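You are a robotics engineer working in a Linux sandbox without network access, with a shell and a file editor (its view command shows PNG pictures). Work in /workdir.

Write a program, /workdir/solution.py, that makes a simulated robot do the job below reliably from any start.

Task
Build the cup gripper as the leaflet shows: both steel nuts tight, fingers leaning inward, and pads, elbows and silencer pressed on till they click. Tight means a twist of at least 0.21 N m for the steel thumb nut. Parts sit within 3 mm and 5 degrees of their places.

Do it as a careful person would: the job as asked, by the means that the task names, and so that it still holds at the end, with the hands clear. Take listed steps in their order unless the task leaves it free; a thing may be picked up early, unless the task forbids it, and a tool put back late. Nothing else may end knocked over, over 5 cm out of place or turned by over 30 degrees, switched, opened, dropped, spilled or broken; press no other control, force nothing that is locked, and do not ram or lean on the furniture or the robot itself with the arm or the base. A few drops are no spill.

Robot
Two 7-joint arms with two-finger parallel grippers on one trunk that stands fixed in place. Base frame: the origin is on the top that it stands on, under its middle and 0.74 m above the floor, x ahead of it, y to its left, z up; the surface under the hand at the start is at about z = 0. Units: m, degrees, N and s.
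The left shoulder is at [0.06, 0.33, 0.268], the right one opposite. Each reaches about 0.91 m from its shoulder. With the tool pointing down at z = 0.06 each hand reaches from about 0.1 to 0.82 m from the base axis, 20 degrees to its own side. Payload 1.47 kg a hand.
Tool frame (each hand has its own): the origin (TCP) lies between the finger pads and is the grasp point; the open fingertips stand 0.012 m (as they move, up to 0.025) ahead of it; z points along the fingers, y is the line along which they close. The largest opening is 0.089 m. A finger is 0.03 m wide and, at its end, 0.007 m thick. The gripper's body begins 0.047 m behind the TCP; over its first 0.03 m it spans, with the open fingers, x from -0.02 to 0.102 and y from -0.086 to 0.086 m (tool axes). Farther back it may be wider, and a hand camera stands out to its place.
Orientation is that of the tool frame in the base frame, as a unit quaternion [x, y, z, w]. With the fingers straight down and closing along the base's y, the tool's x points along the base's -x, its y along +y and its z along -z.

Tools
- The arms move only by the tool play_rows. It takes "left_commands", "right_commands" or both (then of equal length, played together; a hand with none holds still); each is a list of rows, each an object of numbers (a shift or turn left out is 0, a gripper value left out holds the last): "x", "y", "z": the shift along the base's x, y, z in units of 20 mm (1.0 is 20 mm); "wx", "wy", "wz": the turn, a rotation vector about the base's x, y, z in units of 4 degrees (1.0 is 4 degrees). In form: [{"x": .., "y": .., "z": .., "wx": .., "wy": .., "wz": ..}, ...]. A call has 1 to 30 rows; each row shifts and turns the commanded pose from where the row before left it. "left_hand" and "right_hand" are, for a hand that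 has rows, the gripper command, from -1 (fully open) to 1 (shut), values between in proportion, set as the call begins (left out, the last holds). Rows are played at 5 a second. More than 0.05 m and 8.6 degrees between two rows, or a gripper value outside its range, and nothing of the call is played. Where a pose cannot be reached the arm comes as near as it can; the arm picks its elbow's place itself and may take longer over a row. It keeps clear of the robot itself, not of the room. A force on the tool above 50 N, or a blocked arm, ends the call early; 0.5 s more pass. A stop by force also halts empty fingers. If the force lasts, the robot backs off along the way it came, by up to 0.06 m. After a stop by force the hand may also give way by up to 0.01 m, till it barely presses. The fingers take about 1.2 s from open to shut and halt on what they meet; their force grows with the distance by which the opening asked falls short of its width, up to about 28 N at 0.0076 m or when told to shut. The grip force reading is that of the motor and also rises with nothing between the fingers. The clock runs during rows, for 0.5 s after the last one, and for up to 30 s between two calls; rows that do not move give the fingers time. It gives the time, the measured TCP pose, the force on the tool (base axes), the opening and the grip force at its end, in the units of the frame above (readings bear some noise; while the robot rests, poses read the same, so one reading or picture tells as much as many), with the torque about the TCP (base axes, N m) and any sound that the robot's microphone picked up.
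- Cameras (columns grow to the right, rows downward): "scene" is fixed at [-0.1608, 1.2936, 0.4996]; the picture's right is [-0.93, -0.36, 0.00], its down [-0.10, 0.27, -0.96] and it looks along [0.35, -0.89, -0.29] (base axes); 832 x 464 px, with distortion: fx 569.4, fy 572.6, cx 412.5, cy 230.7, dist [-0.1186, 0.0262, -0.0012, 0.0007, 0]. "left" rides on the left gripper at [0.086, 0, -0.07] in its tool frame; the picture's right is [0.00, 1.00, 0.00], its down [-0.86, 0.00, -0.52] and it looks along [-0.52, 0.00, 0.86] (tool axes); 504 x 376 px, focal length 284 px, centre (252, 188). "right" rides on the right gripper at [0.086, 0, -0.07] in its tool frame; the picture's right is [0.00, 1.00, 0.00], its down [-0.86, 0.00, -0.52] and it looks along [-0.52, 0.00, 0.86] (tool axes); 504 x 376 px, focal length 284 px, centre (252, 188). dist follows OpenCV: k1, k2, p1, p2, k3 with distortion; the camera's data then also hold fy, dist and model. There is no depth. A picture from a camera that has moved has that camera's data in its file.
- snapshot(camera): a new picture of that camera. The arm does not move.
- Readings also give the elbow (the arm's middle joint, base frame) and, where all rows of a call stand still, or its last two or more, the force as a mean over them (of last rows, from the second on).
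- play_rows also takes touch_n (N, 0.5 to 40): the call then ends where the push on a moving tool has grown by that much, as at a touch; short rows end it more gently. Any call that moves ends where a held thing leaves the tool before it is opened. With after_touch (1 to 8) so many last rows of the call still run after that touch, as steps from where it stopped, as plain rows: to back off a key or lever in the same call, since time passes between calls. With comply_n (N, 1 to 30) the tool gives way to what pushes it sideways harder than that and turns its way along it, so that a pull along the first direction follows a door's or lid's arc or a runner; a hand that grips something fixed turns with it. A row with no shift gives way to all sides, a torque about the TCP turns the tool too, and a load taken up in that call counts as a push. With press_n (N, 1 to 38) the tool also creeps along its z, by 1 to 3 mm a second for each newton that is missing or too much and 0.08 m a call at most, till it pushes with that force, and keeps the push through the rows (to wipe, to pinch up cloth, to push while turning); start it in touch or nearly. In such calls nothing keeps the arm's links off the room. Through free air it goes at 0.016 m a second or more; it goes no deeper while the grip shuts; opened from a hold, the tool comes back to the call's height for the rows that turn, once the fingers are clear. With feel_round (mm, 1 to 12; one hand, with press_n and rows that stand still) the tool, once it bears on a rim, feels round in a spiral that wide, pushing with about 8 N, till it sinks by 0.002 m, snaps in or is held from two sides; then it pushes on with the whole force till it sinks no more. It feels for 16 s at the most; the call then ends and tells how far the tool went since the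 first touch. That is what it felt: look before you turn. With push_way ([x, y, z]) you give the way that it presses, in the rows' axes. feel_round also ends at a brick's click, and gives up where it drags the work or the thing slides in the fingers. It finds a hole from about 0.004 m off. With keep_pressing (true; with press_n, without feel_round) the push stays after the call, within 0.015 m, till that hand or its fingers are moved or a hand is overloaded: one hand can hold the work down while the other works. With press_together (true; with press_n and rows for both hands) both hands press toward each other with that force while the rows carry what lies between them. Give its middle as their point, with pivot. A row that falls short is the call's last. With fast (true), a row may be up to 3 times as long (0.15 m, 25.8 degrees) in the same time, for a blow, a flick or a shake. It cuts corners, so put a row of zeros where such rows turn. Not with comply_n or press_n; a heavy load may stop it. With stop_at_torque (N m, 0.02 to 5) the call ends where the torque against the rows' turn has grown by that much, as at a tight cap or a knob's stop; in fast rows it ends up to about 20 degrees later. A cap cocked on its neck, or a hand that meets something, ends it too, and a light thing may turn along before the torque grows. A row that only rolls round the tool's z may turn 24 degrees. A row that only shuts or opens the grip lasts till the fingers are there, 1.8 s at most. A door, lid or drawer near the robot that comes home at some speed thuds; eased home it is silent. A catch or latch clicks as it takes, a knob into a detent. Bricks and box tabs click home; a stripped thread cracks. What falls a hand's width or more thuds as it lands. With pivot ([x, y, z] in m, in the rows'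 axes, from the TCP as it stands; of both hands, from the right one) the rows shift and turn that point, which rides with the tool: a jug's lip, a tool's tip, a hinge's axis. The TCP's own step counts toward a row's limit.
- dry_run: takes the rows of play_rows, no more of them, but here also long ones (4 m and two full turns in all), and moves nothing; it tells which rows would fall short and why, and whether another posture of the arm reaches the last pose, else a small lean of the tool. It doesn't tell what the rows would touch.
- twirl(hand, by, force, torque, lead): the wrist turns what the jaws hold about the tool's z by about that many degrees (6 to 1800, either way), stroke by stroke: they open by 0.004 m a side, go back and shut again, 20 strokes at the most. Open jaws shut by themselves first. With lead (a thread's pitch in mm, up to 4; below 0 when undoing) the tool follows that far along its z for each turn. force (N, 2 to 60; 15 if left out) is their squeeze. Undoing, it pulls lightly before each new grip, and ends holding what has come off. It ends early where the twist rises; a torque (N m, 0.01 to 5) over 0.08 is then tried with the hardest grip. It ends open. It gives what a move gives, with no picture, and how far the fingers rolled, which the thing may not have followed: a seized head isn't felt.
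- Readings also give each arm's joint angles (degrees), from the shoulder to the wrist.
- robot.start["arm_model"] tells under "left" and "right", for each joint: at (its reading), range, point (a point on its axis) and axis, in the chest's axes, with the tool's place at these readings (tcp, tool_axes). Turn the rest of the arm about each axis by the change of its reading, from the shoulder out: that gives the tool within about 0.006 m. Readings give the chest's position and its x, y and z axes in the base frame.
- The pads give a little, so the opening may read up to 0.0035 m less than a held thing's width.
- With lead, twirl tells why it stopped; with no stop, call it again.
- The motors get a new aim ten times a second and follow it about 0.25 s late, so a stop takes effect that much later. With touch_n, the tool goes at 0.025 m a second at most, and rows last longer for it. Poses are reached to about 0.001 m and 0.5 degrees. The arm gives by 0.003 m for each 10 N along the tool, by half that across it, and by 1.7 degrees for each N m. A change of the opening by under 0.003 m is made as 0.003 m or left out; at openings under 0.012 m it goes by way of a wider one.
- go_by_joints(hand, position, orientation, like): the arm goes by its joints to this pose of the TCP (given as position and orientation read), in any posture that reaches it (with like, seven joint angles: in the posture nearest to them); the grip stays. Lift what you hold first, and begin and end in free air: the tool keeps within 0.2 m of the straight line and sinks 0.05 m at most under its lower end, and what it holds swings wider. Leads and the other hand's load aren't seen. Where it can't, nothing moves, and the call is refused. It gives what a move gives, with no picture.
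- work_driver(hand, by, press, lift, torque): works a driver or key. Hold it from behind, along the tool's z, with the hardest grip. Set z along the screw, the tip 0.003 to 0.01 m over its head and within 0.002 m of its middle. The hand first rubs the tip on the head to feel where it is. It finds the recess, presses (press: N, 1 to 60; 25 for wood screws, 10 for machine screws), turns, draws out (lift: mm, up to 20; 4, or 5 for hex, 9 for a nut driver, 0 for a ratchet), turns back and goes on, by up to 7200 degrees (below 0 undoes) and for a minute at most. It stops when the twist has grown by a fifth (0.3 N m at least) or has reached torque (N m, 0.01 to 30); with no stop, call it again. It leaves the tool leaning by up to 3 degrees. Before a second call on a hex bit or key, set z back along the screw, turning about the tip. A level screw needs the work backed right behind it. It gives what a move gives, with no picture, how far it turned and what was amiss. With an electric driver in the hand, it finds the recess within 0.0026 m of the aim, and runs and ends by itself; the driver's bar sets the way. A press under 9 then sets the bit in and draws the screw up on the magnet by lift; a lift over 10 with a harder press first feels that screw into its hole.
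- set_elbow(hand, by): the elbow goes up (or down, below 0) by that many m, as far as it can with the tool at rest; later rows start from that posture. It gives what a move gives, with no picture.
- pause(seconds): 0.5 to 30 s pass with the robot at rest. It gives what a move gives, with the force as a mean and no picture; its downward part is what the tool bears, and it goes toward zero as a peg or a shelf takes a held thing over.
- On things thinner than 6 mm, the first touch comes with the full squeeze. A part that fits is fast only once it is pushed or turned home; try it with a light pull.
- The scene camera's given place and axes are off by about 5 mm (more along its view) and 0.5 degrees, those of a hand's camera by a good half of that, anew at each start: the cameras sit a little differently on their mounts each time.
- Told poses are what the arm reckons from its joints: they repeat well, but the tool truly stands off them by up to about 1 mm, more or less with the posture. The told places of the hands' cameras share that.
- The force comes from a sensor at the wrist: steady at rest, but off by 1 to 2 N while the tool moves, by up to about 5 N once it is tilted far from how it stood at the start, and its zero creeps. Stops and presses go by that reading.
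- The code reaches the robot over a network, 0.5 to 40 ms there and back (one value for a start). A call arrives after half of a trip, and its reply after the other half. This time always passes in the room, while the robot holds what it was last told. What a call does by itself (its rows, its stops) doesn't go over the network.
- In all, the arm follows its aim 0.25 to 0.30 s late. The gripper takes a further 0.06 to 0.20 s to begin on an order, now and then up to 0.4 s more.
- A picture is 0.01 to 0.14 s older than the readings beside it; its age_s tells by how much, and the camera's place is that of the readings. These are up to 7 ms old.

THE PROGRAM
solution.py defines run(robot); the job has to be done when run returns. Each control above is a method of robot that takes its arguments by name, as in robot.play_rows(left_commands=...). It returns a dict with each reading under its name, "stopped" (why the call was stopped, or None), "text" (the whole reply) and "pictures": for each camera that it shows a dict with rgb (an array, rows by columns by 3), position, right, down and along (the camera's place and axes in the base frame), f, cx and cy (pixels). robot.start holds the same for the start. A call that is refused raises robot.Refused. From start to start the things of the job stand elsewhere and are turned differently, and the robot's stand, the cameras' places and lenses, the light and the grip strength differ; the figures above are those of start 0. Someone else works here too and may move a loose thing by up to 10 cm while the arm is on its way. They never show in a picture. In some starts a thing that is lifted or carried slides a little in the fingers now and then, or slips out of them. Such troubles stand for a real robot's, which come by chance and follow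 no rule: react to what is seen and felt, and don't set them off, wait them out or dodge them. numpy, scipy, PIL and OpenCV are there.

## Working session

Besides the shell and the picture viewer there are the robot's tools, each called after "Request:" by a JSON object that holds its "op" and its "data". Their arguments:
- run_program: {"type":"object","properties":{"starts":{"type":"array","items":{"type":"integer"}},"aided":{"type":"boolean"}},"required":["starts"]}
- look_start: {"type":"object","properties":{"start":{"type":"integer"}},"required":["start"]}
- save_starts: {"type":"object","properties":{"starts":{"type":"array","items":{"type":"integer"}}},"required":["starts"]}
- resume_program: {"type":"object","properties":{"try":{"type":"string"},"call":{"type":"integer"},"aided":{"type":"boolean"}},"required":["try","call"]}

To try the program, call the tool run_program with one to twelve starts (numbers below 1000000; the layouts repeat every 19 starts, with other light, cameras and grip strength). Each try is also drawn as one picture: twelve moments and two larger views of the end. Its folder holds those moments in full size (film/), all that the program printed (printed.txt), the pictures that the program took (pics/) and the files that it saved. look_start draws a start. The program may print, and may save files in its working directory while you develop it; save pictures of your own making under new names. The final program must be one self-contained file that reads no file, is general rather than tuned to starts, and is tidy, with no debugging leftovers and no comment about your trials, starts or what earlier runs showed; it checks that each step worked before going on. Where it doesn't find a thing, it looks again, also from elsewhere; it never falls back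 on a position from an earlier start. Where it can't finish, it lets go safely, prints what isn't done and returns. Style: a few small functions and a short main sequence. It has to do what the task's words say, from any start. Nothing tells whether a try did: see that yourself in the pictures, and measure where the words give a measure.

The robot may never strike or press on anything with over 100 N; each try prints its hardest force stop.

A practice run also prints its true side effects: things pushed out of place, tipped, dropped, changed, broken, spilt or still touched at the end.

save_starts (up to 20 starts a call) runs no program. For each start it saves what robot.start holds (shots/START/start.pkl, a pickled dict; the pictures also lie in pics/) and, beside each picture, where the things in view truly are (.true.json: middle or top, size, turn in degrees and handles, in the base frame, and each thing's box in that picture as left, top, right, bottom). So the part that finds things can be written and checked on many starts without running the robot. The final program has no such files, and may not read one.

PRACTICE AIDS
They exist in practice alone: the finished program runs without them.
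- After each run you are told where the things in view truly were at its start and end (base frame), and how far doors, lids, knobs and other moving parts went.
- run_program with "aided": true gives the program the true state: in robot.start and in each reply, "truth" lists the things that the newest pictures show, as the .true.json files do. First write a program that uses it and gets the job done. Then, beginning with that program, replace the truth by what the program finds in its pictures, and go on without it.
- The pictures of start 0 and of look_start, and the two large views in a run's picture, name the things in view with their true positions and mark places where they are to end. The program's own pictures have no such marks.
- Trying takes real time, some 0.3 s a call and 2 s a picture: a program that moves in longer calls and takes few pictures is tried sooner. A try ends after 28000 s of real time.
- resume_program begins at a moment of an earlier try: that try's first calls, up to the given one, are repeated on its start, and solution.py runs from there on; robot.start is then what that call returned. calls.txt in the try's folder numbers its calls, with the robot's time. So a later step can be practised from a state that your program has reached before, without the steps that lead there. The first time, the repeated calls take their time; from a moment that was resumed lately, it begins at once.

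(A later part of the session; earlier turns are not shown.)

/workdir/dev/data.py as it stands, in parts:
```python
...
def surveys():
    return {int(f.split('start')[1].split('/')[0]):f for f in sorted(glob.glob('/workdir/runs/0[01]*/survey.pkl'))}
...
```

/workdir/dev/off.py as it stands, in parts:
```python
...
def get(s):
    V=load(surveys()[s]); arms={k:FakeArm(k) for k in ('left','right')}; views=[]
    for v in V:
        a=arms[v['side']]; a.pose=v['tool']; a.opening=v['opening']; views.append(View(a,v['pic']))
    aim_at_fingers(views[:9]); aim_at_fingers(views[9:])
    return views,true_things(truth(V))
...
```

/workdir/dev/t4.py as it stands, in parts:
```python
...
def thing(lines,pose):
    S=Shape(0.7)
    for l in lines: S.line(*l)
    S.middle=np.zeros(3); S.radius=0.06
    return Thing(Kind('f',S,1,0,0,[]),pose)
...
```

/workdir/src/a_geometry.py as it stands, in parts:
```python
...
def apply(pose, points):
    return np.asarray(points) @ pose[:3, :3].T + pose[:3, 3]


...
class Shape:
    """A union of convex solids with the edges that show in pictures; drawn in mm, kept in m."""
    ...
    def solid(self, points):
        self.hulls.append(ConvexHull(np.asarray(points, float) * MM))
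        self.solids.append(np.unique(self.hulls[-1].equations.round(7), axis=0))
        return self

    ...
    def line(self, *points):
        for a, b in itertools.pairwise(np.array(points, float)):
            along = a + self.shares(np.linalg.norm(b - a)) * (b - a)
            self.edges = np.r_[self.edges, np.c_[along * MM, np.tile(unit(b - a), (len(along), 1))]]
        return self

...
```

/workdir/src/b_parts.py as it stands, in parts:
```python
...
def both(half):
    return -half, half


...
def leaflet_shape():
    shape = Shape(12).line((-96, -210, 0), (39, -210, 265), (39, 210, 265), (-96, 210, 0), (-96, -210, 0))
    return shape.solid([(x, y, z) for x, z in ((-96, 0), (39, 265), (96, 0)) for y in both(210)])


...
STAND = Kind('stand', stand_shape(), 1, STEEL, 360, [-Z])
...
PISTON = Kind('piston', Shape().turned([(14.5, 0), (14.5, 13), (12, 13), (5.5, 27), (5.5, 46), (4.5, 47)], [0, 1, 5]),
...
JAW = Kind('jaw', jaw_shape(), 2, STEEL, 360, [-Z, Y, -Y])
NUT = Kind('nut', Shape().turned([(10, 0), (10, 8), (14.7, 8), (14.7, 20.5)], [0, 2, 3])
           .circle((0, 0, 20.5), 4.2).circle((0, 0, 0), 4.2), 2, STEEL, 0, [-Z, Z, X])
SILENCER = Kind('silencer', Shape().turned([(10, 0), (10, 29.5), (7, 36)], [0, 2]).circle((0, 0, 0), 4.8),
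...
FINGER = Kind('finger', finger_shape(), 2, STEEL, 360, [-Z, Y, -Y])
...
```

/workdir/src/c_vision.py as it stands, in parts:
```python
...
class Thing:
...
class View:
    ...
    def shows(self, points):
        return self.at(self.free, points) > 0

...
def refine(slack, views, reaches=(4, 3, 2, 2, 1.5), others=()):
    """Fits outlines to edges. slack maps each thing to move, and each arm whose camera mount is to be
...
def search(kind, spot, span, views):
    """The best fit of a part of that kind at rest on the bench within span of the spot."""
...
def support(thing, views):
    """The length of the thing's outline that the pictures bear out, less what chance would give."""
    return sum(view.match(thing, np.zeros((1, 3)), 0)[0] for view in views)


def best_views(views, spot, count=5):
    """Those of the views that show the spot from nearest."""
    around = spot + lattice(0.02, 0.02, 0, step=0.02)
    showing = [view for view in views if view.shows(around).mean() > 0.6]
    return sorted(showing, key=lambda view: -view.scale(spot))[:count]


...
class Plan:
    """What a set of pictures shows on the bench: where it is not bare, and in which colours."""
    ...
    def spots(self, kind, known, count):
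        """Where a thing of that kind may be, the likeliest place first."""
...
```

```bash
cd /workdir && cat src/a_geometry.py src/b_parts.py
```

```text
"""Builds the cup gripper with two arms, guided by the hand cameras and the wrist force."""
import itertools
import re
from copy import copy
from dataclasses import dataclass
from functools import cache, cached_property

import cv2
import numpy as np
from scipy.spatial import ConvexHull
from scipy.spatial.transform import Rotation

MM = 0.001
X, Y, Z = np.eye(3)


class Trouble(Exception):
    """A step did not work out."""


# ---------------------------------------------------------------- geometry

def unit(v):
    return v / (np.linalg.norm(v, axis=-1, keepdims=True) + 1e-12)


def frame(position=(0, 0, 0), turn=(0, 0, 0)):
    """A 4x4 pose from a position and a rotation vector in degrees."""
    pose = np.eye(4)
    pose[:3, :3] = cv2.Rodrigues(np.radians(np.array(turn, float)))[0]
    pose[:3, 3] = position
    return pose


def spin(degrees, axis=Z):
    return frame(turn=degrees * np.asarray(axis))


def shifted(pose, shift):
    return frame(shift) @ pose


def apply(pose, points):
    return np.asarray(points) @ pose[:3, :3].T + pose[:3, 3]


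def turn_between(a, b):
    """The rotation vector (degrees, base axes) that takes pose a to pose b."""
    return Rotation.from_matrix(b[:3, :3] @ a[:3, :3].T).as_rotvec(degrees=True)


def heading(v):
    return np.degrees(np.arctan2(v[1], v[0]))


def wrap(degrees):
    return (degrees + 180) % 360 - 180


inv = np.linalg.inv
DOWN = spin(180, Y)


def spokes_round(axis, count):
    angle = 2 * np.pi * np.arange(count)[:, None] / count
    first = unit(np.cross(Y, axis))
    return np.cos(angle) * first + np.sin(angle) * np.cross(axis, first)


class Shape:
    """A union of convex solids with the edges that show in pictures; drawn in mm, kept in m."""

    def __init__(self, step=2.0):
        self.step = step
        self.hulls = []
        self.solids = []                  # half spaces, one array per solid
        self.edges = np.zeros((0, 6))     # point, tangent
        self.rings = np.zeros((0, 8))     # centre, axis, radius, slope of round faces

    def solid(self, points):
        self.hulls.append(ConvexHull(np.asarray(points, float) * MM))
        self.solids.append(np.unique(self.hulls[-1].equations.round(7), axis=0))
        return self

    def shares(self, length):
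        count = max(1, round(length / self.step))
        return (np.arange(count)[:, None] + 0.5) / count

    def line(self, *points):
        for a, b in itertools.pairwise(np.array(points, float)):
            along = a + self.shares(np.linalg.norm(b - a)) * (b - a)
            self.edges = np.r_[self.edges, np.c_[along * MM, np.tile(unit(b - a), (len(along), 1))]]
        return self

    def rectangle(self, xs, ys, z):
        return self.line(*[(xs[i], ys[j], z) for i, j in ((0, 0), (1, 0), (1, 1), (0, 1), (0, 0))])

    def prism(self, outline, ys):
        """An outline in x and z, drawn out along y."""
        near, far = ([(x, y, z) for x, z in outline] for y in ys)
        for a, b in zip(near, far):
            self.line(a, b)
        return self.line(*near, near[0]).line(*far, far[0]).solid(near + far)

    def box(self, xs, ys, zs):
        return self.prism([(xs[0], zs[0]), (xs[1], zs[0]), (xs[1], zs[1]), (xs[0], zs[1])], ys)

    def circle(self, centre, radius, axis=Z):
        spokes = spokes_round(axis, max(8, round(2 * np.pi * radius / self.step)))
        self.edges = np.r_[self.edges, np.c_[(centre + radius * spokes) * MM, np.cross(axis, spokes)]]
        return self

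    def turned(self, profile, rims=(), foot=(0, 0, 0), axis=Z):
        """A round body from (radius, height) pairs; rims lists those that are sharp edges."""
        for (r0, h0), (r1, h1) in itertools.pairwise(profile):
            if h1 > h0:
                self.solid(np.concatenate([foot + h * axis + r * spokes_round(axis, 16)
                                           for r, h in ((r0, h0), (r1, h1))]))
                for t in self.shares(np.hypot(r1 - r0, h1 - h0))[:, 0]:
                    centre, radius = foot + (h0 + t * (h1 - h0)) * axis, r0 + t * (r1 - r0)
                    self.rings = np.r_[self.rings, [[*centre * MM, *axis, radius * MM, (r1 - r0) / (h1 - h0)]]]
        for radius, height in (profile[i] for i in rims):
            self.circle(foot + height * axis, radius, axis)
        return self

    @cached_property
    def corners(self):
        return np.concatenate([hull.points for hull in self.hulls])

    @cached_property
    def middle(self):
        return (self.corners.min(0) + self.corners.max(0)) / 2

    @cached_property
    def radius(self):
        return np.linalg.norm(self.corners - self.middle, axis=1).max()

    @cached_property
    def cloud(self):
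        """Points all over the surface, about 6 mm apart."""
        found = []
        for a, b, c in np.concatenate([hull.points[hull.simplices] for hull in self.hulls]):
            count = int(np.linalg.norm([a - b, b - c, c - a], axis=1).max() / (6 * MM)) + 1
            i, j = np.array(np.tril_indices(count + 1))[..., None] / count
            found.append(a + i * (b - a) + j * (c - b))
        found = np.concatenate([self.corners, *found])
        return found[np.unique((found / (5 * MM)).round(), axis=0, return_index=True)[1]]

    def contour(self, eye):
        """Points and tangents of the edges and outlines that can be seen from eye."""
        centre, axis, radius, slope = np.split(self.rings, [3, 6, 7], axis=1)
        height = ((eye - centre) * axis).sum(1, keepdims=True)
        side = eye - centre - height * axis
        cos = (radius + slope * height) / (np.linalg.norm(side, axis=1, keepdims=True) + 1e-9)
        found = [self.edges]
        for sin in np.sqrt(np.maximum(1 - cos ** 2, 0)) * np.array([1, -1])[:, None, None]:
            spoke = cos * unit(side) + sin * np.cross(axis, unit(side))
            found.append(np.c_[centre + radius * spoke, unit(axis + slope * spoke)][abs(cos[:, 0]) < 0.97])
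        found = np.concatenate(found)
        found = found[self.entry(eye, found[:, :3], -0.25 * MM) == 1]
        return found[:, :3], found[:, 3:]

    def entry(self, starts, ends, grow=0.0):
        """The share of each line from start to end that lies before the shape; 1 where it is not met."""
        first = np.ones(len(ends))
        for planes in self.solids:
            rate = (ends - starts) @ planes[:, :3].T + 1e-12
            cut = (grow - starts @ planes[:, :3].T - planes[:, 3]) / rate
            enter, leave = np.where(rate < 0, cut, 0).max(1), np.where(rate > 0, cut, 1).min(1)
            first = np.where(enter < np.minimum(leave, first), enter, first)
        return first


# ---------------------------------------------------------------- the parts and the robot's hand

def both(half):
    return -half, half


def housing_shape():
    shape = Shape(4).box(both(28), both(113), (0, 35)).box((-66, -28), both(68), (0, 15))
    shape.rectangle(both(15.1), both(73.4), 35)
    for y in (-100, 100):
        shape.turned([(4.2, 46), (4.2, 62), (3.2, 63)], [2], (0, y, 0))
    for y, radius in ((-48, 2.8), (0, 4.2), (48, 2.8)):
        shape.turned([(radius, 15), (radius, 25), (radius - 1, 26.5)], [0, 2], (-50, y, 0))
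    return shape


def cover_shape():
    shape = Shape(4).box(both(28), both(113), (0.9, 11))
    for z, side in itertools.product((0.9, 11), (-1, 1)):
        shape.rectangle(both(11.4), (side * 25.2, side * 62.9), z).circle((0, side * 100, z), 4)
    return shape.circle((0, 0, 11), 6).circle((0, 0, 0.9), 6)


def jaw_shape():
    shape = Shape().prism([(-27.5, 0), (25.8, 0), (35.5, 11), (-27.5, 11)], both(15))
    shape.box(both(14.7), both(10.6), (11, 29))
    for x in (-9, 9):
        shape.turned([(2.8, 29), (2.8, 39.5), (1.8, 40.5)], [0, 2], (x, 0, 0))
    return shape


def finger_shape():
    outline = [(-15, 0), (15, 0), (15, 12), (18.1, 50), (18.1, 57.5), (2.3, 57.5), (2.3, 50), (-15, 12)]
    shape = Shape()
    for y in both(10.9):
        shape.line(*[(x, y, z) for x, z in outline + outline[:1]])
    for x, z in (outline[i] for i in (0, 1, 4, 5, 7)):
        shape.line((x, -10.9, z), (x, 10.9, z))
    for slab in ((0, 1, 2, 7), (2, 3, 6, 7), (3, 4, 5, 6)):
        shape.solid([(outline[i][0], y, outline[i][1]) for i in slab for y in both(10.9)])
    return shape.turned([(3.8, 57.5), (3.8, 74.7), (2.8, 75.7)], [0, 2], (10.2, 0, 0))


def elbow_shape():
    shape = Shape(1.5).turned([(8, 0), (8, 24), (6.5, 27), (4, 28)], [0]).circle((0, 0, 0), 3.1)
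    return shape.turned([(5, 7.5), (5, 16)], [1], (0, 0, 19.5), X)


def leaflet_shape():
    shape = Shape(12).line((-96, -210, 0), (39, -210, 265), (39, 210, 265), (-96, 210, 0), (-96, -210, 0))
    return shape.solid([(x, y, z) for x, z in ((-96, 0), (39, 265), (96, 0)) for y in both(210)])


def stand_shape():
    """The robot's own feet: the camera mast on its bracket, and the two arms up to their shoulders."""
    shape = Shape(50).turned([(48, 0), (48, 90)]).box((-110, 73), both(29), (85, 110)).box((-150, 18), both(18), (110, 700))
    for y in both(330):
        shape.turned([(64, 0), (64, 12), (50, 12), (50, 170), (65, 180), (65, 330)], foot=(60, y, 0))
        shape.box((-60, 60), (y - 25, y + 25), (0, 70))
    return shape


@dataclass(eq=False)
class Kind:
    name: str
    shape: Shape
    count: int
    colour: tuple          # brightness, redness and greenness beside the bench's
    period: int            # it looks the same after this turn about its z; 0 if it is round
    downs: list            # its directions that can point down at rest, the usual one first

    def likeness(self, colours):
        """From 0 to 1, how well the colours agree with its own."""
        tolerance = np.array([0.6, 0.15 + 0.3 * abs(self.colour[1]), 0.15])
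        return np.exp(-(((colours - np.array(self.colour)) / tolerance) ** 2).sum(-1))

    def rest(self, down):
        """The pose at rest on the bench, with its middle over the origin."""
        turn = Rotation.align_vectors([-Z], [unit(np.array(down, float))])[0]
        pose = frame(turn=turn.as_rotvec(degrees=True))
        x, y, _ = apply(pose, self.shape.middle)
        return shifted(pose, (-x, -y, -apply(pose, self.shape.corners)[:, 2].min()))


STEEL = (-0.1, -0.08, -0.02)
STAND = Kind('stand', stand_shape(), 1, STEEL, 360, [-Z])
HOUSING = Kind('housing', housing_shape(), 1, (-1.05, -0.18, -0.05), 360, [-Z])
LEAFLET = Kind('leaflet', leaflet_shape(), 2, (0.3, -0.14, -0.03), 360, [-Z])
COVER = Kind('cover', cover_shape(), 1, (-0.55, -0.36, 0.36), 180, [-Z])
PISTON = Kind('piston', Shape().turned([(14.5, 0), (14.5, 13), (12, 13), (5.5, 27), (5.5, 46), (4.5, 47)], [0, 1, 5]),
              1, (-0.8, 1.35, 0.41), 0, [-Z, X, (1, 0, 0.26)])
JAW = Kind('jaw', jaw_shape(), 2, STEEL, 360, [-Z, Y, -Y])
NUT = Kind('nut', Shape().turned([(10, 0), (10, 8), (14.7, 8), (14.7, 20.5)], [0, 2, 3])
           .circle((0, 0, 20.5), 4.2).circle((0, 0, 0), 4.2), 2, STEEL, 0, [-Z, Z, X])
SILENCER = Kind('silencer', Shape().turned([(10, 0), (10, 29.5), (7, 36)], [0, 2]).circle((0, 0, 0), 4.8),
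                1, (0.25, -0.06, -0.01), 0, [X, -Z, Z])
ELBOW = Kind('elbow', elbow_shape(), 2, (-0.33, -1.1, -0.03), 360, [(0.19, 1, 0), (0.19, -1, 0), -Z])
FINGER = Kind('finger', finger_shape(), 2, STEEL, 360, [-Z, Y, -Y])
PAD = Kind('pad', Shape().turned([(10.8, 0), (10.8, 24.5)], [0, 1]).circle((0, 0, 0), 4), 2, (-0.5, 1.42, 0.1), 0, [-Z, X, Z])


def fingertip(opening):
    """How far the fingertips stand ahead of the TCP; the fingers swing on links."""
    return np.sqrt(0.055 ** 2 - (opening / 2 - 0.009) ** 2) - 0.030


def finger_outline(gap):
    """The lines where the open fingers stand out against the bench, in the tool frame."""
    tip, shape = fingertip(gap * MM) / MM, Shape(0.7)
    for side in (-1, 1):
        for line in (((15, 7.7, -13), (15, 7.7, -2.5)), ((15, 2.7, -1.4), (15, 6.8, -1.4)), ((9, 13.1, -12), (9, 13.1, -30)),
                     ((-12, 0, -1.8), (12, 0, -1.8)), ((-14, 0, -4), (-14, 0, -30))):
            shape.line(*[(x, side * (gap / 2 + y), tip + z) for x, y, z in line])
    return shape.solid(np.r_[np.eye(3), -np.eye(3)])


@cache
def hand_shape(gap):
    """The hand with its fingers gap mm apart, its camera and the wrist, in the tool frame."""
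    tip, shape = fingertip(gap * MM) / MM, Shape(50)
    for side in (-1, 1):
        for half, outline in ((15, [(0, 0), (7.5, 0), (7.5, -38), (0, -38)]),
                              (9, [(2, -9), (13, -9), (13, -40), (2, -40)]),
                              (13, [(3, -38), (15, -38), (46, -62 - gap / 6), (40 - gap / 2, -110), (8 - gap / 2, -80)])):
            shape.solid([(x, side * (gap / 2 + y), tip + z) for x in both(half) for y, z in outline])
    shape.prism([(-20, -44), (33, -44), (38, -90), (38, -150), (-38, -150), (-38, -90)], both(52))
    shape.box((-57, -30), both(18), (-115, -80))
    shape.prism([(70, -80), (102, -60), (114, -80), (82, -102)], both(24))
    shape.prism([(30, -150), (30, -125), (82, -85), (95, -95)], both(15))
    return shape.turned([(60, -330), (60, -240), (42, -200), (42, -150)])
```

```bash
cd /workdir && cat src/c_vision.py
```

```text
# ---------------------------------------------------------------- seeing

BINS = 8


@dataclass(eq=False)
class Thing:
    kind: Kind
    pose: np.ndarray
    score: float = 0.0
    drawn: tuple = None

    @property
    def middle(self):
        return apply(self.pose, self.kind.shape.middle)


def sample(image, pixels, how=cv2.INTER_LINEAR):
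    """Interpolated values of an image at an n by m by 2 array of pixels."""
    return cv2.remap(image, np.asarray(pixels, 'float32'), None, how)


def disc(radius):
    return cv2.getStructuringElement(cv2.MORPH_ELLIPSE, (2 * radius + 1,) * 2)


class View:
    """A picture of a hand camera, prepared for matching outlines."""

    def __init__(self, arm, picture):
        self.arm, self.tool, self.gap = arm, arm.pose, round(arm.opening / MM)
        self.focal, self.centre = picture['f'], np.array([picture['cx'], picture['cy']]) - 0.5
        self.rgb = cv2.GaussianBlur(picture['rgb'].astype('float32') / 255, (0, 0), 0.7)
        self.size, self.spreads = np.array(self.rgb.shape[1::-1]), {}

    @property
    def camera(self):
        return self.tool @ self.arm.mount

    def pixels(self, local):
        return local[..., :2] / np.maximum(local[..., 2:], 0.01) * self.focal + self.centre

    def project(self, points):
        return self.pixels(apply(inv(self.camera), points))

    def scale(self, point):
        return self.focal / max(np.linalg.norm(point - self.camera[:3, 3]), 0.05)

    def at(self, image, points):
        """The image's values where the points show; at its border for points beyond."""
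        u, v = np.moveaxis(np.clip(self.project(points) + 0.5, 0, self.size - 1).astype(int), -1, 0)
        return image[v, u]

    def shows(self, points):
        return self.at(self.free, points) > 0

    @cached_property
    def free(self):
        """1 where the picture is neither covered by the hand nor near its border."""
        free = np.zeros(self.rgb.shape[:2], 'uint8')
        free[3:-3, 3:-3] = 1
        for hull in hand_shape(self.gap).hulls[:7]:
            outline = self.project(apply(self.tool, hull.points)).round().astype('int32')
            cv2.fillConvexPoly(free, cv2.convexHull(outline), 0)
        return cv2.erode(free, disc(3))

    @cached_property
    def colour(self):
        """Log brightness, redness and greenness of each pixel beside those of the bench."""
        colour = np.log(self.rgb + 0.02) @ np.array([[1 / 3, 1 / 3, 1 / 3], [1, 0, -1], [-0.5, 1, -0.5]]).T
        samples, bench = colour[::4, ::4][self.free[::4, ::4] > 0], np.array([-0.6, 0.2, 0.02])
        for scale in (3, 2, 1, 1):
            weight = np.exp(-(((samples - bench) / (0.3, 0.05, 0.03) / scale) ** 2).sum(1)) + 1e-12
            bench = weight @ samples / weight.sum()
        return (colour - bench).astype('float32')

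    @cached_property
    def slopes(self):
        mix = np.array([[1, 1, 1], [4.5, 0, -4.5], [-2.25, 4.5, -2.25]], 'float32') / 3
        channels = np.sqrt(self.rgb * 0.65 / np.quantile(self.rgb[::4, ::4], 0.8).item()) @ mix.T
        return [cv2.Sobel(channels, cv2.CV_32F, *order) / 8 for order in ((1, 0), (0, 1))]

    def outline(self, thing):
        """The thing's visible contour: points in the base frame, their pixels and normals there."""
        points, tangents = thing.kind.shape.contour(apply(inv(thing.pose), self.camera[:3, 3]))
        points, ahead = apply(thing.pose, points), apply(thing.pose, points + 0.1 * MM * tangents)
        pixels = self.project(points)
        along = (self.project(ahead) - pixels) / (0.1 * MM) * thing.kind.shape.step * MM
        return points, pixels, along[:, ::-1] * (-1, 1)

    def edge_offsets(self, pixels, normals, reach):
        """How far along each normal the picture has an edge, and how far to trust it."""
        steps = np.arange(-reach - 1, reach + 1.1, 0.5)
        gx, gy = (sample(slope, pixels[:, None] + steps[:, None] * normals[:, None], cv2.INTER_CUBIC)
                  for slope in self.slopes)
        nx, ny = normals.T[..., None, None]
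        across, along = np.linalg.norm(gx * nx + gy * ny, axis=2), np.linalg.norm(gx * ny - gy * nx, axis=2)
        before, here, after = across[:, :-2], across[:, 1:-1], across[:, 2:]
        peak = (here > before) & (here >= after) & (here > 1.5 * along[:, 1:-1])
        best = np.arange(len(pixels)), (peak * here ** 0.3 * np.exp(-(steps[1:-1] / reach) ** 2)).argmax(1)
        before, here, after, peak = before[best], here[best], after[best], peak[best]
        offset = peak * (steps[1:-1][best[1]] + (before - after) / (4 * (before - 2 * here + after) - 1e-9))
        return offset, peak * here ** 2 / (here ** 2 + 0.007 ** 2) / (1 + (2 * offset / reach) ** 2) ** 2

    def match(self, thing, shifts, step):
        """The length of the thing's outline that the picture bears out, for each of its shifts."""
        points, _, normals = self.outline(thing)
        local = apply(inv(self.camera), points)
        scale = self.scale(thing.middle)
        pixels = self.pixels((local[:, None] + shifts @ self.camera[:3, :3]).astype('float32'))
        u, v = (np.clip(pixels[..., i] + 0.5, 0, self.size[i] - 1).astype('int32') for i in (0, 1))
        bins = (np.arctan2(normals[:, 1], normals[:, 0]) / np.pi * BINS).round().astype('int32') % BINS
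        found = self.evidence(int(np.clip(0.5 * step * scale, 1, 8)))[bins[:, None], v, u]
        return np.linalg.norm(normals, axis=1) / scale @ found

    @cached_property
    def ridges(self):
        """For each direction, how clearly an edge runs through each pixel, from 0 to 1."""
        gx, gy = self.slopes
        cos, sin = (gx * gx - gy * gy).sum(2), (2 * gx * gy).sum(2)
        strength = np.hypot(cos, sin) ** 0.5
        strength = np.maximum(strength - cv2.GaussianBlur(strength, (0, 0), 2.0), 0) ** 2
        clear, angle = strength / (strength + 0.005 ** 2) * self.free, np.arctan2(sin, cos) / 2
        return [(clear * np.cos(angle - k * np.pi / BINS) ** 16).astype('float32') for k in range(BINS)]

    def evidence(self, spread):
        """The ridges, spread by some pixels, less what any outline would find nearby."""
        if spread not in self.spreads:
            wide = np.array([cv2.dilate(ridge, disc(spread)) for ridge in self.ridges])
            self.spreads[spread] = (wide - cv2.blur(wide.mean(0), (41, 41)) - 0.15) * self.free
        return self.spreads[spread]


def moved(pose, twist, pivot):
    """The pose after a small shift (mm) and turn (degrees) about the pivot, both in the base axes."""
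    return frame(pivot + twist[:3] * MM, twist[3:]) @ shifted(pose, -pivot)


ON_BENCH = (10, 10, 0.7, 0.2, 0.2, 10)     # how far a pose may be off: mm along and degrees about x, y, z
ARM_PLAY = (0.3, 0.3, 0.3, 0.05, 0.05, 0.05)


def refine(slack, views, reaches=(4, 3, 2, 2, 1.5), others=()):
    """Fits outlines to edges. slack maps each thing to move, and each arm whose camera mount is to be
    corrected, to how far it may be off. Each thing's score becomes the share of its outline found."""
    things = [key for key in slack if isinstance(key, Thing)]
    slack = {**slack, **{view: ARM_PLAY for view in views}}
    slots = {key: np.arange(6 * i, 6 * i + 6) for i, key in enumerate(slack)}
    prior, total = np.concatenate(list(slack.values())) ** -2.0, np.zeros(6 * len(slack))
    told = [view.tool for view in views]
    for reach in reaches:
        matrix, vector = np.diag(prior), -prior * total
        for thing in things:
            found = seen = 1e-9
            for view in views:
                points, pixels, normals = view.outline(thing)
                keep = view.shows(points) & ~hidden(view.camera[:3, 3], points, {*things, *others} - {thing})
                if not keep.any():
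                    continue
                points, length, normals = points[keep], np.linalg.norm(normals[keep], axis=1), unit(normals[keep])
                offset, trust = view.edge_offsets(pixels[keep], normals, reach)
                found, seen = found + length @ trust, seen + length.sum()
                pull = np.stack([((view.project(points + 0.01 * MM * axis) - pixels[keep]) * normals).sum(1) * 100
                                 for axis in (X, Y, Z)], axis=1)
                rate = lambda pivot: np.c_[pull, np.radians(np.cross((points - pivot) / MM, pull))]
                rates = {thing: rate(thing.middle), view: -rate(view.tool[:3, 3])}
                if view.arm in slack:
                    rates[view.arm] = rates[view] @ np.kron(np.eye(2), view.tool[:3, :3])
                slot, rates = np.concatenate([slots[key] for key in rates]), np.hstack(list(rates.values()))
                weighted = rates.T * trust * np.minimum(length, 6) / (4 * reach)
                matrix[np.ix_(slot, slot)] += weighted @ rates
                vector[slot] += weighted @ offset
            thing.score = found / seen
        change = np.linalg.solve(matrix, vector)
        total += change
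        for key, slot in slots.items():
            if isinstance(key, Thing):
                key.pose = moved(key.pose, change[slot], key.middle)
            elif isinstance(key, View):
                key.tool = moved(key.tool, change[slot], key.tool[:3, 3])
            else:
                key.mount = moved(key.mount, change[slot], np.zeros(3))
    for view, tool in zip(views, told):
        view.tool = tool


def hidden(eye, points, things):
    """Which points lie behind one of the things."""
    behind, rays = np.zeros(len(points), bool), unit(points - eye)
    for thing in things:
        if len(rays) and np.linalg.norm(np.cross(rays, thing.middle - eye), axis=1).min() < thing.kind.shape.radius:
            back = inv(thing.pose)
            behind |= thing.kind.shape.entry(apply(back, eye), apply(back, points), -0.4 * MM) < 1
    return behind


def lattice(*spans, step):
    return np.stack(np.meshgrid(*(np.arange(-span, span + step / 2, step) for span in spans)), -1).reshape(-1, 3)


def aim_at_fingers(views):
    """Shifts the camera mount of the views' arm so that its own fingers show where they are."""
    view = copy(views[0])
    view.rgb, view.free = np.median([each.rgb for each in views], axis=0), np.ones_like(view.rgb[..., 0])
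    fingers = Thing(Kind('fingers', finger_outline(view.gap), 1, STEEL, 360, []), view.tool)
    shifts = lattice(0.01, 0.01, 0.01, step=MM)
    fingers.pose = shifted(fingers.pose, shifts[view.match(fingers, shifts, MM).argmax()])
    refine({fingers: (5, 5, 5, 0.01, 0.01, 0.01)}, [view])
    view.arm.mount = inv(fingers.pose) @ view.camera
    views[0].spreads = {}
    return fingers.score


def search(kind, spot, span, views):
    """The best fit of a part of that kind at rest on the bench within span of the spot."""
    step = np.clip(kind.shape.radius / 12, 2.5 * MM, 10 * MM)
    turn, shifts, tries = np.degrees(1.5 * step / kind.shape.radius), lattice(span, span, 0, step=step), []
    for down in kind.downs:
        period = kind.period or (360 if any(down[:2]) else 1)
        for yaw in np.arange(0, period, turn):
            thing = Thing(kind, frame((*spot[:2], 0), yaw * Z) @ kind.rest(down))
            matches = sum(view.match(thing, shifts, step) for view in views)
            tries.append(Thing(kind, shifted(thing.pose, shifts[matches.argmax()]), matches.max()))
    finalists = []
    for thing in sorted(tries, key=lambda thing: -thing.score):
        if all(np.linalg.norm(turn_between(thing.pose, other.pose)) > 2.5 * turn for other in finalists):
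            finalists.append(thing)
            if len(finalists) == 4:
                break
    scale = max(view.scale(spot) for view in views)
    for thing in finalists:
        refine({thing: ON_BENCH}, views, (max(step * scale, 3), 3, 2, 1.5))
    return max(finalists, key=lambda thing: support(thing, views))


def support(thing, views):
    """The length of the thing's outline that the pictures bear out, less what chance would give."""
    return sum(view.match(thing, np.zeros((1, 3)), 0)[0] for view in views)


def best_views(views, spot, count=5):
    """Those of the views that show the spot from nearest."""
    around = spot + lattice(0.02, 0.02, 0, step=0.02)
    showing = [view for view in views if view.shows(around).mean() > 0.6]
    return sorted(showing, key=lambda view: -view.scale(spot))[:count]


def blur(image, sigma):
    return cv2.GaussianBlur(image.astype('float32'), (0, 0), sigma)


# ---------------------------------------------------------------- the bench from above

CELL = 2 * MM
CELLS = np.stack(np.meshgrid(np.arange(-0.2, 0.852, CELL), np.arange(-1, 1, CELL), [0], indexing='ij'), -1)[:526, :1000, 0]
COARSE = CELLS[::2, ::2]


def cell_of(points):
    index = ((points[..., :2] - CELLS[0, 0, :2]) / CELL + 0.5).astype(int)
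    return np.clip(index[..., 0], 0, CELLS.shape[0] - 1), np.clip(index[..., 1], 0, CELLS.shape[1] - 1)


def heights(things):
    """How high the things stand over each cell."""
    tops = np.zeros(CELLS.shape[:2], 'float32')
    for thing in things:
        if thing.drawn is None or not np.array_equal(thing.drawn[0], thing.pose):
            i, j = cell_of(apply(thing.pose, thing.kind.shape.corners))
            patch = np.s_[i.min():i.max() + 1, j.min():j.max() + 1]
            floor, back = CELLS[patch].reshape(-1, 3), inv(thing.pose)
            top = 1 - thing.kind.shape.entry(apply(back, floor + Z), apply(back, floor))
            thing.drawn = thing.pose, patch, top.reshape(tops[patch].shape)
        _, patch, top = thing.drawn
        tops[patch] = np.maximum(tops[patch], top)
    return tops


def agreed(views, images, points, share):
    """For each point, the value that this share of the pictures showing it stay under; 0 if under two do."""
    shown = np.array([view.shows(points) for view in views])
    stack = np.array([view.at(image, points) for view, image in zip(views, images)])
    stack[~shown] = np.inf
    rank = ((shown.sum(0) - 0.5) * share).astype(int)
    return np.where(shown.sum(0) >= 2, np.take_along_axis(np.sort(stack, axis=0), rank[None], 0)[0], 0)


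class Plan:
    """What a set of pictures shows on the bench: where it is not bare, and in which colours."""

    def __init__(self, views):
        self.views, self.edges = views, [blur(np.max(view.ridges, 0), 4) for view in views]
        self.busy = np.minimum(agreed(views, self.edges, COARSE + 0.012 * Z, 0.3) / 0.1, 1) ** 2
        self.colour = np.dstack([agreed(views, [view.colour[..., i] for view in views], COARSE + 0.012 * Z, 0.5)
                                 for i in range(3)])

    def unexplained(self, known):
        return self.busy * (cv2.dilate(heights(known), disc(6))[::2, ::2] == 0)

    def spots(self, kind, known, count):
        """Where a thing of that kind may be, the likeliest place first."""
        busy, size = self.unexplained(known), kind.shape.radius / (2 * CELL)
        if kind.shape.radius > 0.1:
            level = blur(kind.likeness(self.colour) * cv2.dilate(busy, disc(8)), size / 3)
        else:
            _, labels, stats, _ = cv2.connectedComponentsWithStats((busy > 0.3).astype('uint8'))
            area = cv2.dilate(np.where(labels, stats[labels, cv2.CC_STAT_AREA], 0).astype('float32'), disc(4))
            level = blur(busy * kind.likeness(self.colour), 3) / (1 + area / 400)
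        peaks = (level == cv2.dilate(level, disc(round(size / 2) + 4))) & (level > 0.015)
        return COARSE[peaks][np.argsort(-level[peaks])[:count]] + 0.012 * Z

    def clutter(self, known):
        """How high the things stand that are not known."""
        alive = self.unexplained(known) > 0.5
        tops = np.zeros(alive.shape, 'float32')
        for z in (0.03, 0.05, 0.075, 0.1, 0.13, 0.17, 0.28):
            tops[alive] = z
            near = cv2.dilate(alive.astype('uint8'), disc(1)) > 0
            alive[near] = agreed(self.views, self.edges, COARSE[near] + z * Z, 0.2) > 0.07
        tops = cv2.morphologyEx(tops, cv2.MORPH_CLOSE, disc(5))
        return np.kron(tops, np.ones((2, 2), 'float32'))


def discover(kinds, plan, known):
    """Parts of the kinds, which look much alike, wherever the plan shows something that is not known."""
    found = []
    for spot in plan.spots(kinds[0], known, 2 * sum(kind.count for kind in kinds) + 1):
        views = best_views(plan.views, spot)
        if views:
            fits = [search(kind, spot, max(0.015, kind.shape.radius / 3), views) for kind in kinds]
            found.append(max(fits, key=lambda thing: support(thing, views)))
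    return found
```

```bash
cd /workdir && cat dev/e6.py dev/off.py dev/t9.py dev/data.py
```

```text
import pickle
def split(pose):
    z=pose[:3,2]; ax=np.cross(-Z,z); lean=unit(ax)*np.degrees(np.arccos(np.clip(-z[2],-1,1)))
    return lean, heading(-(frame(turn=-lean)@pose)[:3,0])
class Arm:
    def __init__(s,robot,side):
        s.robot=robot; s.side=side; s.state=robot.start; s.base=np.array([0.06,0.33 if side=='left' else -0.33,0]); s.inward=-np.sign(s.base[1])
    @property
    def pose(s): return frame(s.state[s.side+'_position'],Rotation.from_quat(s.state[s.side+'_orientation']).as_rotvec(degrees=True))
    def polar(s,pose):
        d=pose[:3,3]-s.base; lean,yaw=split(pose)
        return np.array([np.hypot(*d[:2]),heading(d),d[2],wrap(yaw-heading(d)+180),*lean[:2]])
    def unpolar(s,r,a,z,tw,lx=0,ly=0):
        return frame(s.base+apply(spin(a),[r,0,z]),(lx,ly,0))@spin(tw+a-180)@DOWN
    def rows(s,poses,step=0.04,turn=8):
        out=[]
        for a,b in itertools.pairwise([s.pose,*poses]):
            d,w=b[:3,3]-a[:3,3],turn_between(a,b); n=int(max(np.linalg.norm(d)/step,np.linalg.norm(w)/turn))+1
            out+=[dict(zip(('x','y','z','wx','wy','wz'),map(float,[*d/0.02/n,*w/4/n])))]*n
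        return out
    def go(s,goal):
        a,b=s.polar(s.pose),s.polar(goal); n=int(max(abs(b[1]-a[1])/15,abs(b[3]-a[3])/30))+1
        rows=s.rows([s.unpolar(*(a+(b-a)*k/n)) for k in range(1,n+1)])+[{}]
        for i in range(0,len(rows),30): s.state=s.robot.play_rows(**{s.side+'_commands':rows[i:i+30]})
        e=np.linalg.norm(s.pose[:3,3]-goal[:3,3]); (e>0.003) and print('SHORT',s.side,np.round(b,2))
def run(robot):
    arms=[Arm(robot,'left'),Arm(robot,'right')]; out=[]
    def park(A): A.go(A.unpolar(0.36,-50*A.inward,0.34,0))
    for A in arms:
        A.go(shifted(A.pose,[0,0,0.34-A.pose[2,3]])); park(A)
    for A in arms:
        for r,a,tw in [(0.40,-50,0),(0.40,-18,0),(0.40,14,0),(0.42,44,0),(0.42,72,0),(0.36,70,140),(0.34,38,140),(0.34,5,140),(0.34,-30,140)]:
            A.go(A.unpolar(r,a*A.inward,0.31,tw*A.inward)@spin(15,Y))
            rep=robot.snapshot(camera=A.side)
            out.append(dict(side=A.side,tool=A.pose,opening=A.state[A.side+'_opening'],pic=rep['pictures'][A.side],truth=rep.get('truth')))
        park(A)
    pickle.dump(out,open('survey.pkl','wb'))
import sys,glob,pickle,time; sys.path.insert(0,'/workdir/dev')
exec(''.join(open(f).read() for f in sorted(glob.glob('/workdir/src/[a-c]_*.py'))))
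from data import surveys,truth
from vis import grid,load
NOM=np.eye(4); NOM[:3,:3]=Rotation.from_matrix(np.c_[[0,1,0],[-0.8551,0,-0.5184],[-0.5184,0,0.8551]]).as_matrix(); NOM[:3,3]=[0.086,0,-0.07]
class FakeArm:
    def __init__(s,side): s.side=side; s.mount=NOM.copy()
NAMES={'wedge piston':PISTON,'sliding jaw':JAW,'cup finger':FINGER,'guide cover':COVER,'finger pad':PAD,'steel thumb nut':NUT,'air elbow':ELBOW,'air silencer':SILENCER,'gripper housing':HOUSING,'gripper leaflet':LEAFLET}
def true_things(T):
    out=[]
    for t in T:
        k=NAMES.get(t['name'])
        if k:
            yaw=t['yaw']+{JAW:180,FINGER:180,HOUSING:90,LEAFLET:90,COVER:90}.get(k,0)
            out.append(Thing(k,frame([*t['centre'][:2],0],(0,0,yaw))@k.rest(k.downs[0])))
    return out
def get(s):
    V=load(surveys()[s]); arms={k:FakeArm(k) for k in ('left','right')}; views=[]
    for v in V:
        a=arms[v['side']]; a.pose=v['tool']; a.opening=v['opening']; views.append(View(a,v['pic']))
    aim_at_fingers(views[:9]); aim_at_fingers(views[9:])
    return views,true_things(truth(V))
def draw(v,things,k=2,box=None):
    a=cv2.resize(v.rgb[:,:,::-1],None,fx=k,fy=k,interpolation=cv2.INTER_CUBIC); a=(255*a.clip(0,1)**0.7).astype('uint8')
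    for t in things:
        for p in v.outline(t)[1]:
            if abs(p).max()<2000: cv2.circle(a,tuple(int(q) for q in ((p+0.5)*k-0.5)*16),12,(0,0,255),-1,cv2.LINE_AA,4)
    return a
np.set_printoptions(precision=2,suppress=True,linewidth=200)
from off import *
for s in list(surveys())[int(sys.argv[1])::2]:
    t0=time.time(); V,T=get(s); plan=Plan(V); known=[Thing(STAND,np.eye(4))]; row=[]; bad=[]
    for ks in ([HOUSING],[COVER],[LEAFLET],[PISTON],[PAD],[ELBOW],[NUT,SILENCER,JAW,FINGER]):
        F=discover(ks,plan,known)
        for f in F:
            m=[t for t in T if t.kind is f.kind and np.linalg.norm((t.middle-f.middle)[:2])<0.006]
            vs=best_views(V,f.middle); sup=support(f,vs)/max(len(vs),1)*1000
            if m:
                T.remove(m[0]); known.append(f); a=np.linalg.norm(turn_between(f.pose,m[0].pose)) if f.kind.period else np.degrees(np.arccos(min(1,f.pose[:3,2]@m[0].pose[:3,2])))
                row.append(f'{f.kind.name[:3]} {f.score:.2f}'+(f'({a:.0f}°)' if a>4 and f.kind is not ELBOW and not (f.kind is COVER and a>176) else ''))
            elif f.score>0.28: bad.append(f'{f.kind.name[:3]} {f.score:.2f}@{f.middle[0]:.2f},{f.middle[1]:.2f}')
    print(s,f'{time.time()-t0:.0f}s',' '.join(row),'| FALSE',' '.join(bad),'| MISSED',[t.kind.name for t in T],flush=True)
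    cv2.imwrite(f'/tmp/cl{s}.png',cv2.applyColorMap((np.maximum(plan.clutter(known),heights(known))*1500).clip(0,255).astype('uint8'),cv2.COLORMAP_JET)[::-1,::-1])
import glob,pickle,numpy as np
def surveys():
    return {int(f.split('start')[1].split('/')[0]):f for f in sorted(glob.glob('/workdir/runs/0[01]*/survey.pkl'))}
def truth(V):
    T={}
    for v in V:
        for t in v['truth']: T[(t['name'],*t['centre'])]=t
    T=list(T.values())
    if not any(t['name']=='gripper housing' for t in T):
        c=[t['centre'] for t in T if t['name']=='cavity half' and t['yaw']==-90]; c=min(c)
        x=c[0] if c[0] in (0.292,0.342) else c[0]-0.095
        T.append(dict(name='gripper housing',centre=[x-0.054,round((c[1]-0.401-0.035)/0.05)*0.05+0.035,0.032],yaw=-90.,size=None))
    return T
if __name__=='__main__':
    for s,f in surveys().items():
        T=truth(pickle.load(open(f,'rb'))); print(s,sum(t['name'] in('wedge piston','sliding jaw','cup finger','guide cover','finger pad','steel thumb nut','air elbow','air silencer') for t in T),[(t['name'][8:],t['centre'],t['yaw'],t['size']) for t in T if t['name'].startswith('gripper')])
    print({t['name']:(t['size'],t['tilt']) for t in T if 'tilt' in t})
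```

View /workdir/start0/pics/000_scene.png

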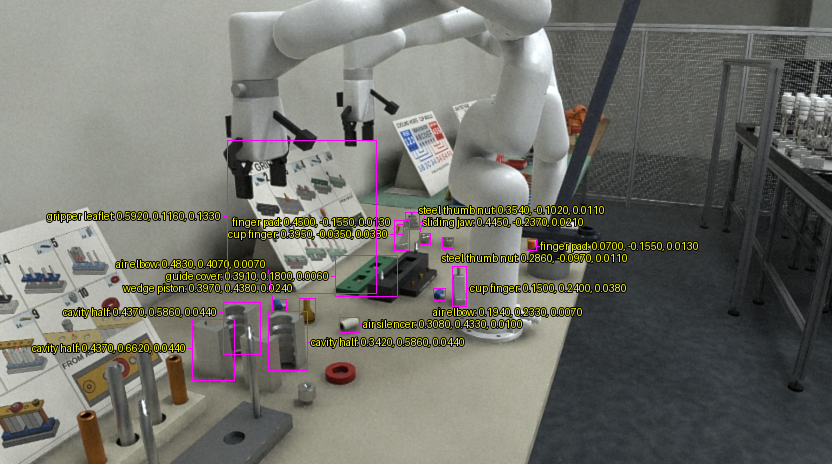

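```bash
cd /workdir && cat dev/t10.py dev/t11.py dev/vis.py dev/e5.py; ls runs/008_start0 runs/005_start3 | head -60
```

```text
from off import *
ims=[]
V,T=get(37); L=[t for t in T if t.kind is LEAFLET]
ims+=[cv2.resize(draw(V[i],L,2),(756,564)) for i in (1,3)]
def crop(v,P,th,k=5):
    u,w=((v.project(P)+0.5)*k).astype(int); a=np.pad(draw(v,th,k),((200,200),(200,200),(0,0))); return a[w+200-94:w+200+94,u+200-126:u+200+126]
row=[]
for s,p in ((23,(0.481,0.378,0.008)),(32,(0.076,0.052,0.008))):
    V,T=get(s); plan=Plan(V); p=np.array(p); print(plan.spots(ELBOW,[Thing(STAND,np.eye(4))],8))
    vs=best_views(V,p,6); t=search(ELBOW,p,0.015,vs); print(t.middle,t.score)
    row+=[crop(v,p,[t]) for v in vs]+[np.zeros((188,252,3),'uint8')]*(6-len(vs))
cv2.imwrite('/workdir/m1.png',np.vstack([grid(ims,2),grid(row,6),np.pad(cv2.resize(cv2.imread('/tmp/cl24.png'),(756,398)),((0,0),(0,756),(0,0)))]))
from off import *
M=load('/workdir/dev/mounts.pkl'); R=[]
for s in list(surveys())[::2]:
    V,T=get(s); V[0].arm.mount,V[9].arm.mount=M[s]; t=[t for t in T if t.kind is LEAFLET][0]; p=t.pose.copy()
    refine({t:(10,10,5,.01,5,2)},V,(12,10,8,6,4,3,2,2)); D=inv(p)@t.pose
    R.append([*apply(D,[-0.096,0,0])*1000,*apply(D,[0.039,0,0.265])*1000,t.score]); print(np.array(R[-1]))
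print(np.median(R,0))
import pickle,cv2,numpy as np
def load(f): return pickle.load(open(f,'rb'))
def proj(pic,P):
    d=np.asarray(P)-pic['position']; z=d@pic['along']
    return np.stack([pic['cx']+pic['f']*(d@pic['right'])/z,pic['cy']+pic['f']*(d@pic['down'])/z],-1)
def crop(pic,P,half=60,out=360,gam=0.8):
    u,v=proj(pic,P); 
    a=cv2.getRectSubPix(np.ascontiguousarray(pic['rgb'][:,:,::-1]),(2*half,2*half),(float(u),float(v)))[::-1,::-1]
    a=cv2.resize(a,(out,out),interpolation=cv2.INTER_CUBIC)
    return (255*(a/255.)**gam).astype('uint8')
def grid(ims,n):
    ims=list(ims)
    while len(ims)%n: ims.append(np.zeros_like(ims[0]))
    return np.vstack([np.hstack(ims[i:i+n]) for i in range(0,len(ims),n)])
def rect(pic,O,U,V,ur,vr,res=0.0003,gam=0.55,step=0.01):
    us=np.arange(ur[0],ur[1],res); vs=np.arange(vr[0],vr[1],res)
    P=np.asarray(O)+us[None,:,None]*np.asarray(U)+vs[:,None,None]*np.asarray(V)
    uv=proj(pic,P).astype('float32')
    a=cv2.remap(np.ascontiguousarray(pic['rgb'][:,:,::-1]),uv[...,0],uv[...,1],cv2.INTER_CUBIC)
    a=(255*(a/255.)**gam).astype('uint8'); b=a.copy()
    for u in np.arange(np.ceil(ur[0]/step)*step,ur[1],step):
        i=int(round((u-ur[0])/res)); cv2.line(b,(i,0),(i,len(vs)),(0,0,255),1)
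        if round(u/step)%2==0: cv2.putText(a,f'{u*1000:.0f}',(i+1,10),0,0.35,(0,0,200),1)
    for v in np.arange(np.ceil(vr[0]/step)*step,vr[1],step):
        i=int(round((v-vr[0])/res)); cv2.line(b,(0,i),(len(us),i),(0,0,255),1)
        if round(v/step)%2==0: cv2.putText(a,f'{v*1000:.0f}',(0,i-1),0,0.35,(0,0,200),1)
    return cv2.addWeighted(a,0.8,b,0.2,0)
def tip(w): return 0.012+np.sqrt(0.055**2-(w/2-0.009)**2)-0.04204
def run(robot):
    n='right'; st=robot.start
    cmd=np.array(st[n+'_position']); 
    def mv(p,step=0.03,tail=0,show=True,**kw):
        nonlocal cmd
        d=np.array(p)-cmd; k=max(1,int(np.ceil(np.linalg.norm(d)/step)))
        r=robot.play_rows(right_commands=[dict(zip('xyz',map(float,d/k/0.02)))]*k+[{}]*tail,**kw); cmd=np.array(p,float)
        if r['stopped']: cmd=np.array(r[n+'_position'])
        if show: print(np.round(d*1000,1),tail,'err',np.round((r[n+'_position']-cmd)*1000,1),r[n+'_orientation'][0::2],r[n+'_orientation'][3],r[n+'_wrist_force'][2])
        return r
    T=np.array([0.257,0.035,0.12])
    mv(T); mv(T,tail=2); mv(T,tail=5); r=robot.pause(seconds=2); print(np.array(r[n+'_position'])-T)
    for d in ([0.03,0,0],[-0.03,0,0],[0,0.03,0],[0,-0.03,0],[0,0,0.03],[0,0,-0.02],[0.003,0,0],[-0.003,0,0],[0,0.003,0],[0,-0.003,0],[0,0,0.003],[0,0,0.01],[0,0,0.01]):
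        mv(T+d,show=False); mv(T,step=0.005,tail=2)
    print('small')
    for k in range(1,7): mv(T+[0.0003*k,0,0],tail=2)
    for k in range(1,7): mv(T+[0.0018,0.0003*k,0],tail=2)
    print('down')
    for k in range(1,6): mv(T+[0.0018,0.0018,-0.003*k],tail=2)
    mv(T,right_hand=1,tail=6)
    for name,xy,z in [('table',[0.257,-0.125],0),('housing',[0.257,-0.05],0.036),('table',[0.33,-0.1],0),('cover',[0.394,-0.06],0.012),('ledge',[0.207,0.01],0.014),('floor',[0.257,0.08],0.025)]:
        if name=='floor':
            mv([cmd[0],cmd[1],0.12],show=False); robot.play_rows(right_commands=[{'wz':1.5}]*15)
        mv([cmd[0],cmd[1],0.12],show=False); mv([*xy,0.12],show=False); mv([*xy,z+0.032],show=False,tail=2)
        r=mv([*xy,z+0.018],step=0.001,touch_n=2,show=False); print(name,r[n+'_position'],r[n+'_position'][2]-tip(0),r[n+'_wrist_force'])
        for k in range(2):
            r=mv(cmd-[0,0,0.001],tail=3,show=False); print('   ',r[n+'_position'][2]-tip(0),r[n+'_wrist_force'])
runs/005_start3:
calls.txt
cover_closed.pkl
cover_done.pkl
cover_down.pkl
cover_hover.pkl
cover_lifted.pkl
film
film.png
jaw1_closed.pkl
jaw1_done.pkl
jaw1_down.pkl
jaw1_hover.pkl
jaw1_lifted.pkl
jaw2_closed.pkl
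jaw2_done.pkl
jaw2_down.pkl
jaw2_hover.pkl
jaw2_lifted.pkl
nut_closed.pkl
nut_down.pkl
nut_hover.pkl
nut_lifted.pkl
nut_tw0.pkl
nut_tw1.pkl
nut_tw2.pkl
nut_tw3.pkl
nut_tw4.pkl
pics
piston_closed.pkl
piston_done.pkl
piston_down.pkl
piston_hover.pkl
piston_lifted.pkl
printed.txt
solution.py

runs/008_start0:
calls.txt
film
film.png
pics
printed.txt
solution.py
survey.pkl
```

```bash
cd /workdir && python - <<'EOF'
import re
s=open('src/b_parts.py').read()
old=s[s.index('def leaflet_shape'):s.index('def stand_shape')]
new='''def leaflet_shape():
    face = [(-96.3, -210, 4.7), (52.3, -210, 262), (52.3, 210, 262), (-96.3, 210, 4.7)]
    return Shape(12).line(*face, face[0]).solid(face + [(x, y, 0) for x in both(97) for y in both(210)])


'''
open('src/b_parts.py','w').write(s.replace(old,new))
EOF
cat > dev/t12.py <<'EOF'
from off import *
def tone(thing,views):
    pts=apply(thing.pose,thing.kind.shape.middle+0.5*(thing.kind.shape.cloud-thing.kind.shape.middle))
    return np.median(np.concatenate([v.at(v.colour,pts)[v.shows(pts)] for v in views]),0)
for s in list(surveys())[int(sys.argv[1])::2]:
    t0=time.time(); V,T=get(s); plan=Plan(V); known=[Thing(STAND,np.eye(4))]; out=[]
    for ks in ([HOUSING],[COVER],[LEAFLET],[PISTON],[PAD],[ELBOW],[NUT,SILENCER,JAW,FINGER]):
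        F=[]
        for spot in plan.spots(ks[0],known,2*sum(k.count for k in ks)+(1 if ks[0].shape.radius>.1 else 6)):
            vs=best_views(V,spot)
            if vs:
                fits=[search(k,spot,max(0.015,k.shape.radius/3),vs) for k in ks]
                F.append(max(fits,key=lambda t:support(t,vs)))
        for n,f in enumerate(F):
            m=[t for t in T if t.kind is f.kind and np.linalg.norm((t.middle-f.middle)[:2])<0.006]
            vs=best_views(V,f.middle)
            if not vs: continue
            sup=support(f,vs)/len(vs)*1000
            if m: T.remove(m[0]); known.append(f)
            out.append(dict(s=s,kind=f.kind.name,n=n,ok=bool(m),score=f.score,sup=sup,nv=len(vs),tone=tone(f,vs),at=f.middle,pose=f.pose))
        if ks[0] is COVER:
            sl=(0.3,0.3,0.3,0.4,0.4,0.4)
            refine({known[1]:ON_BENCH,known[2]:ON_BENCH,V[0].arm:sl,V[9].arm:sl},V)
    pickle.dump(out,open(f'/tmp/det{s}.pkl','wb'))
    print(s,f'{time.time()-t0:.0f}s MISSED',[t.kind.name for t in T],flush=True)
EOF
export OMP_NUM_THREADS=1 OPENBLAS_NUM_THREADS=1
(python dev/t12.py 0 > /tmp/o0.txt 2>&1 &  python dev/t12.py 1 > /tmp/o1.txt 2>&1; wait); cat /tmp/o0.txt /tmp/o1.txt
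```

```text
0 52s MISSED ['leaflet']
20 55s MISSED []
23 56s MISSED []
25 46s MISSED []
27 43s MISSED []
29 50s MISSED []
31 50s MISSED ['nut', 'leaflet']
33 51s MISSED []
35 45s MISSED []
37 50s MISSED ['leaflet']
2 54s MISSED []
22 44s MISSED []
24 52s MISSED ['leaflet']
26 47s MISSED ['leaflet']
28 51s MISSED []
30 51s MISSED []
32 49s MISSED []
34 55s MISSED ['leaflet']
36 50s MISSED ['leaflet']
```

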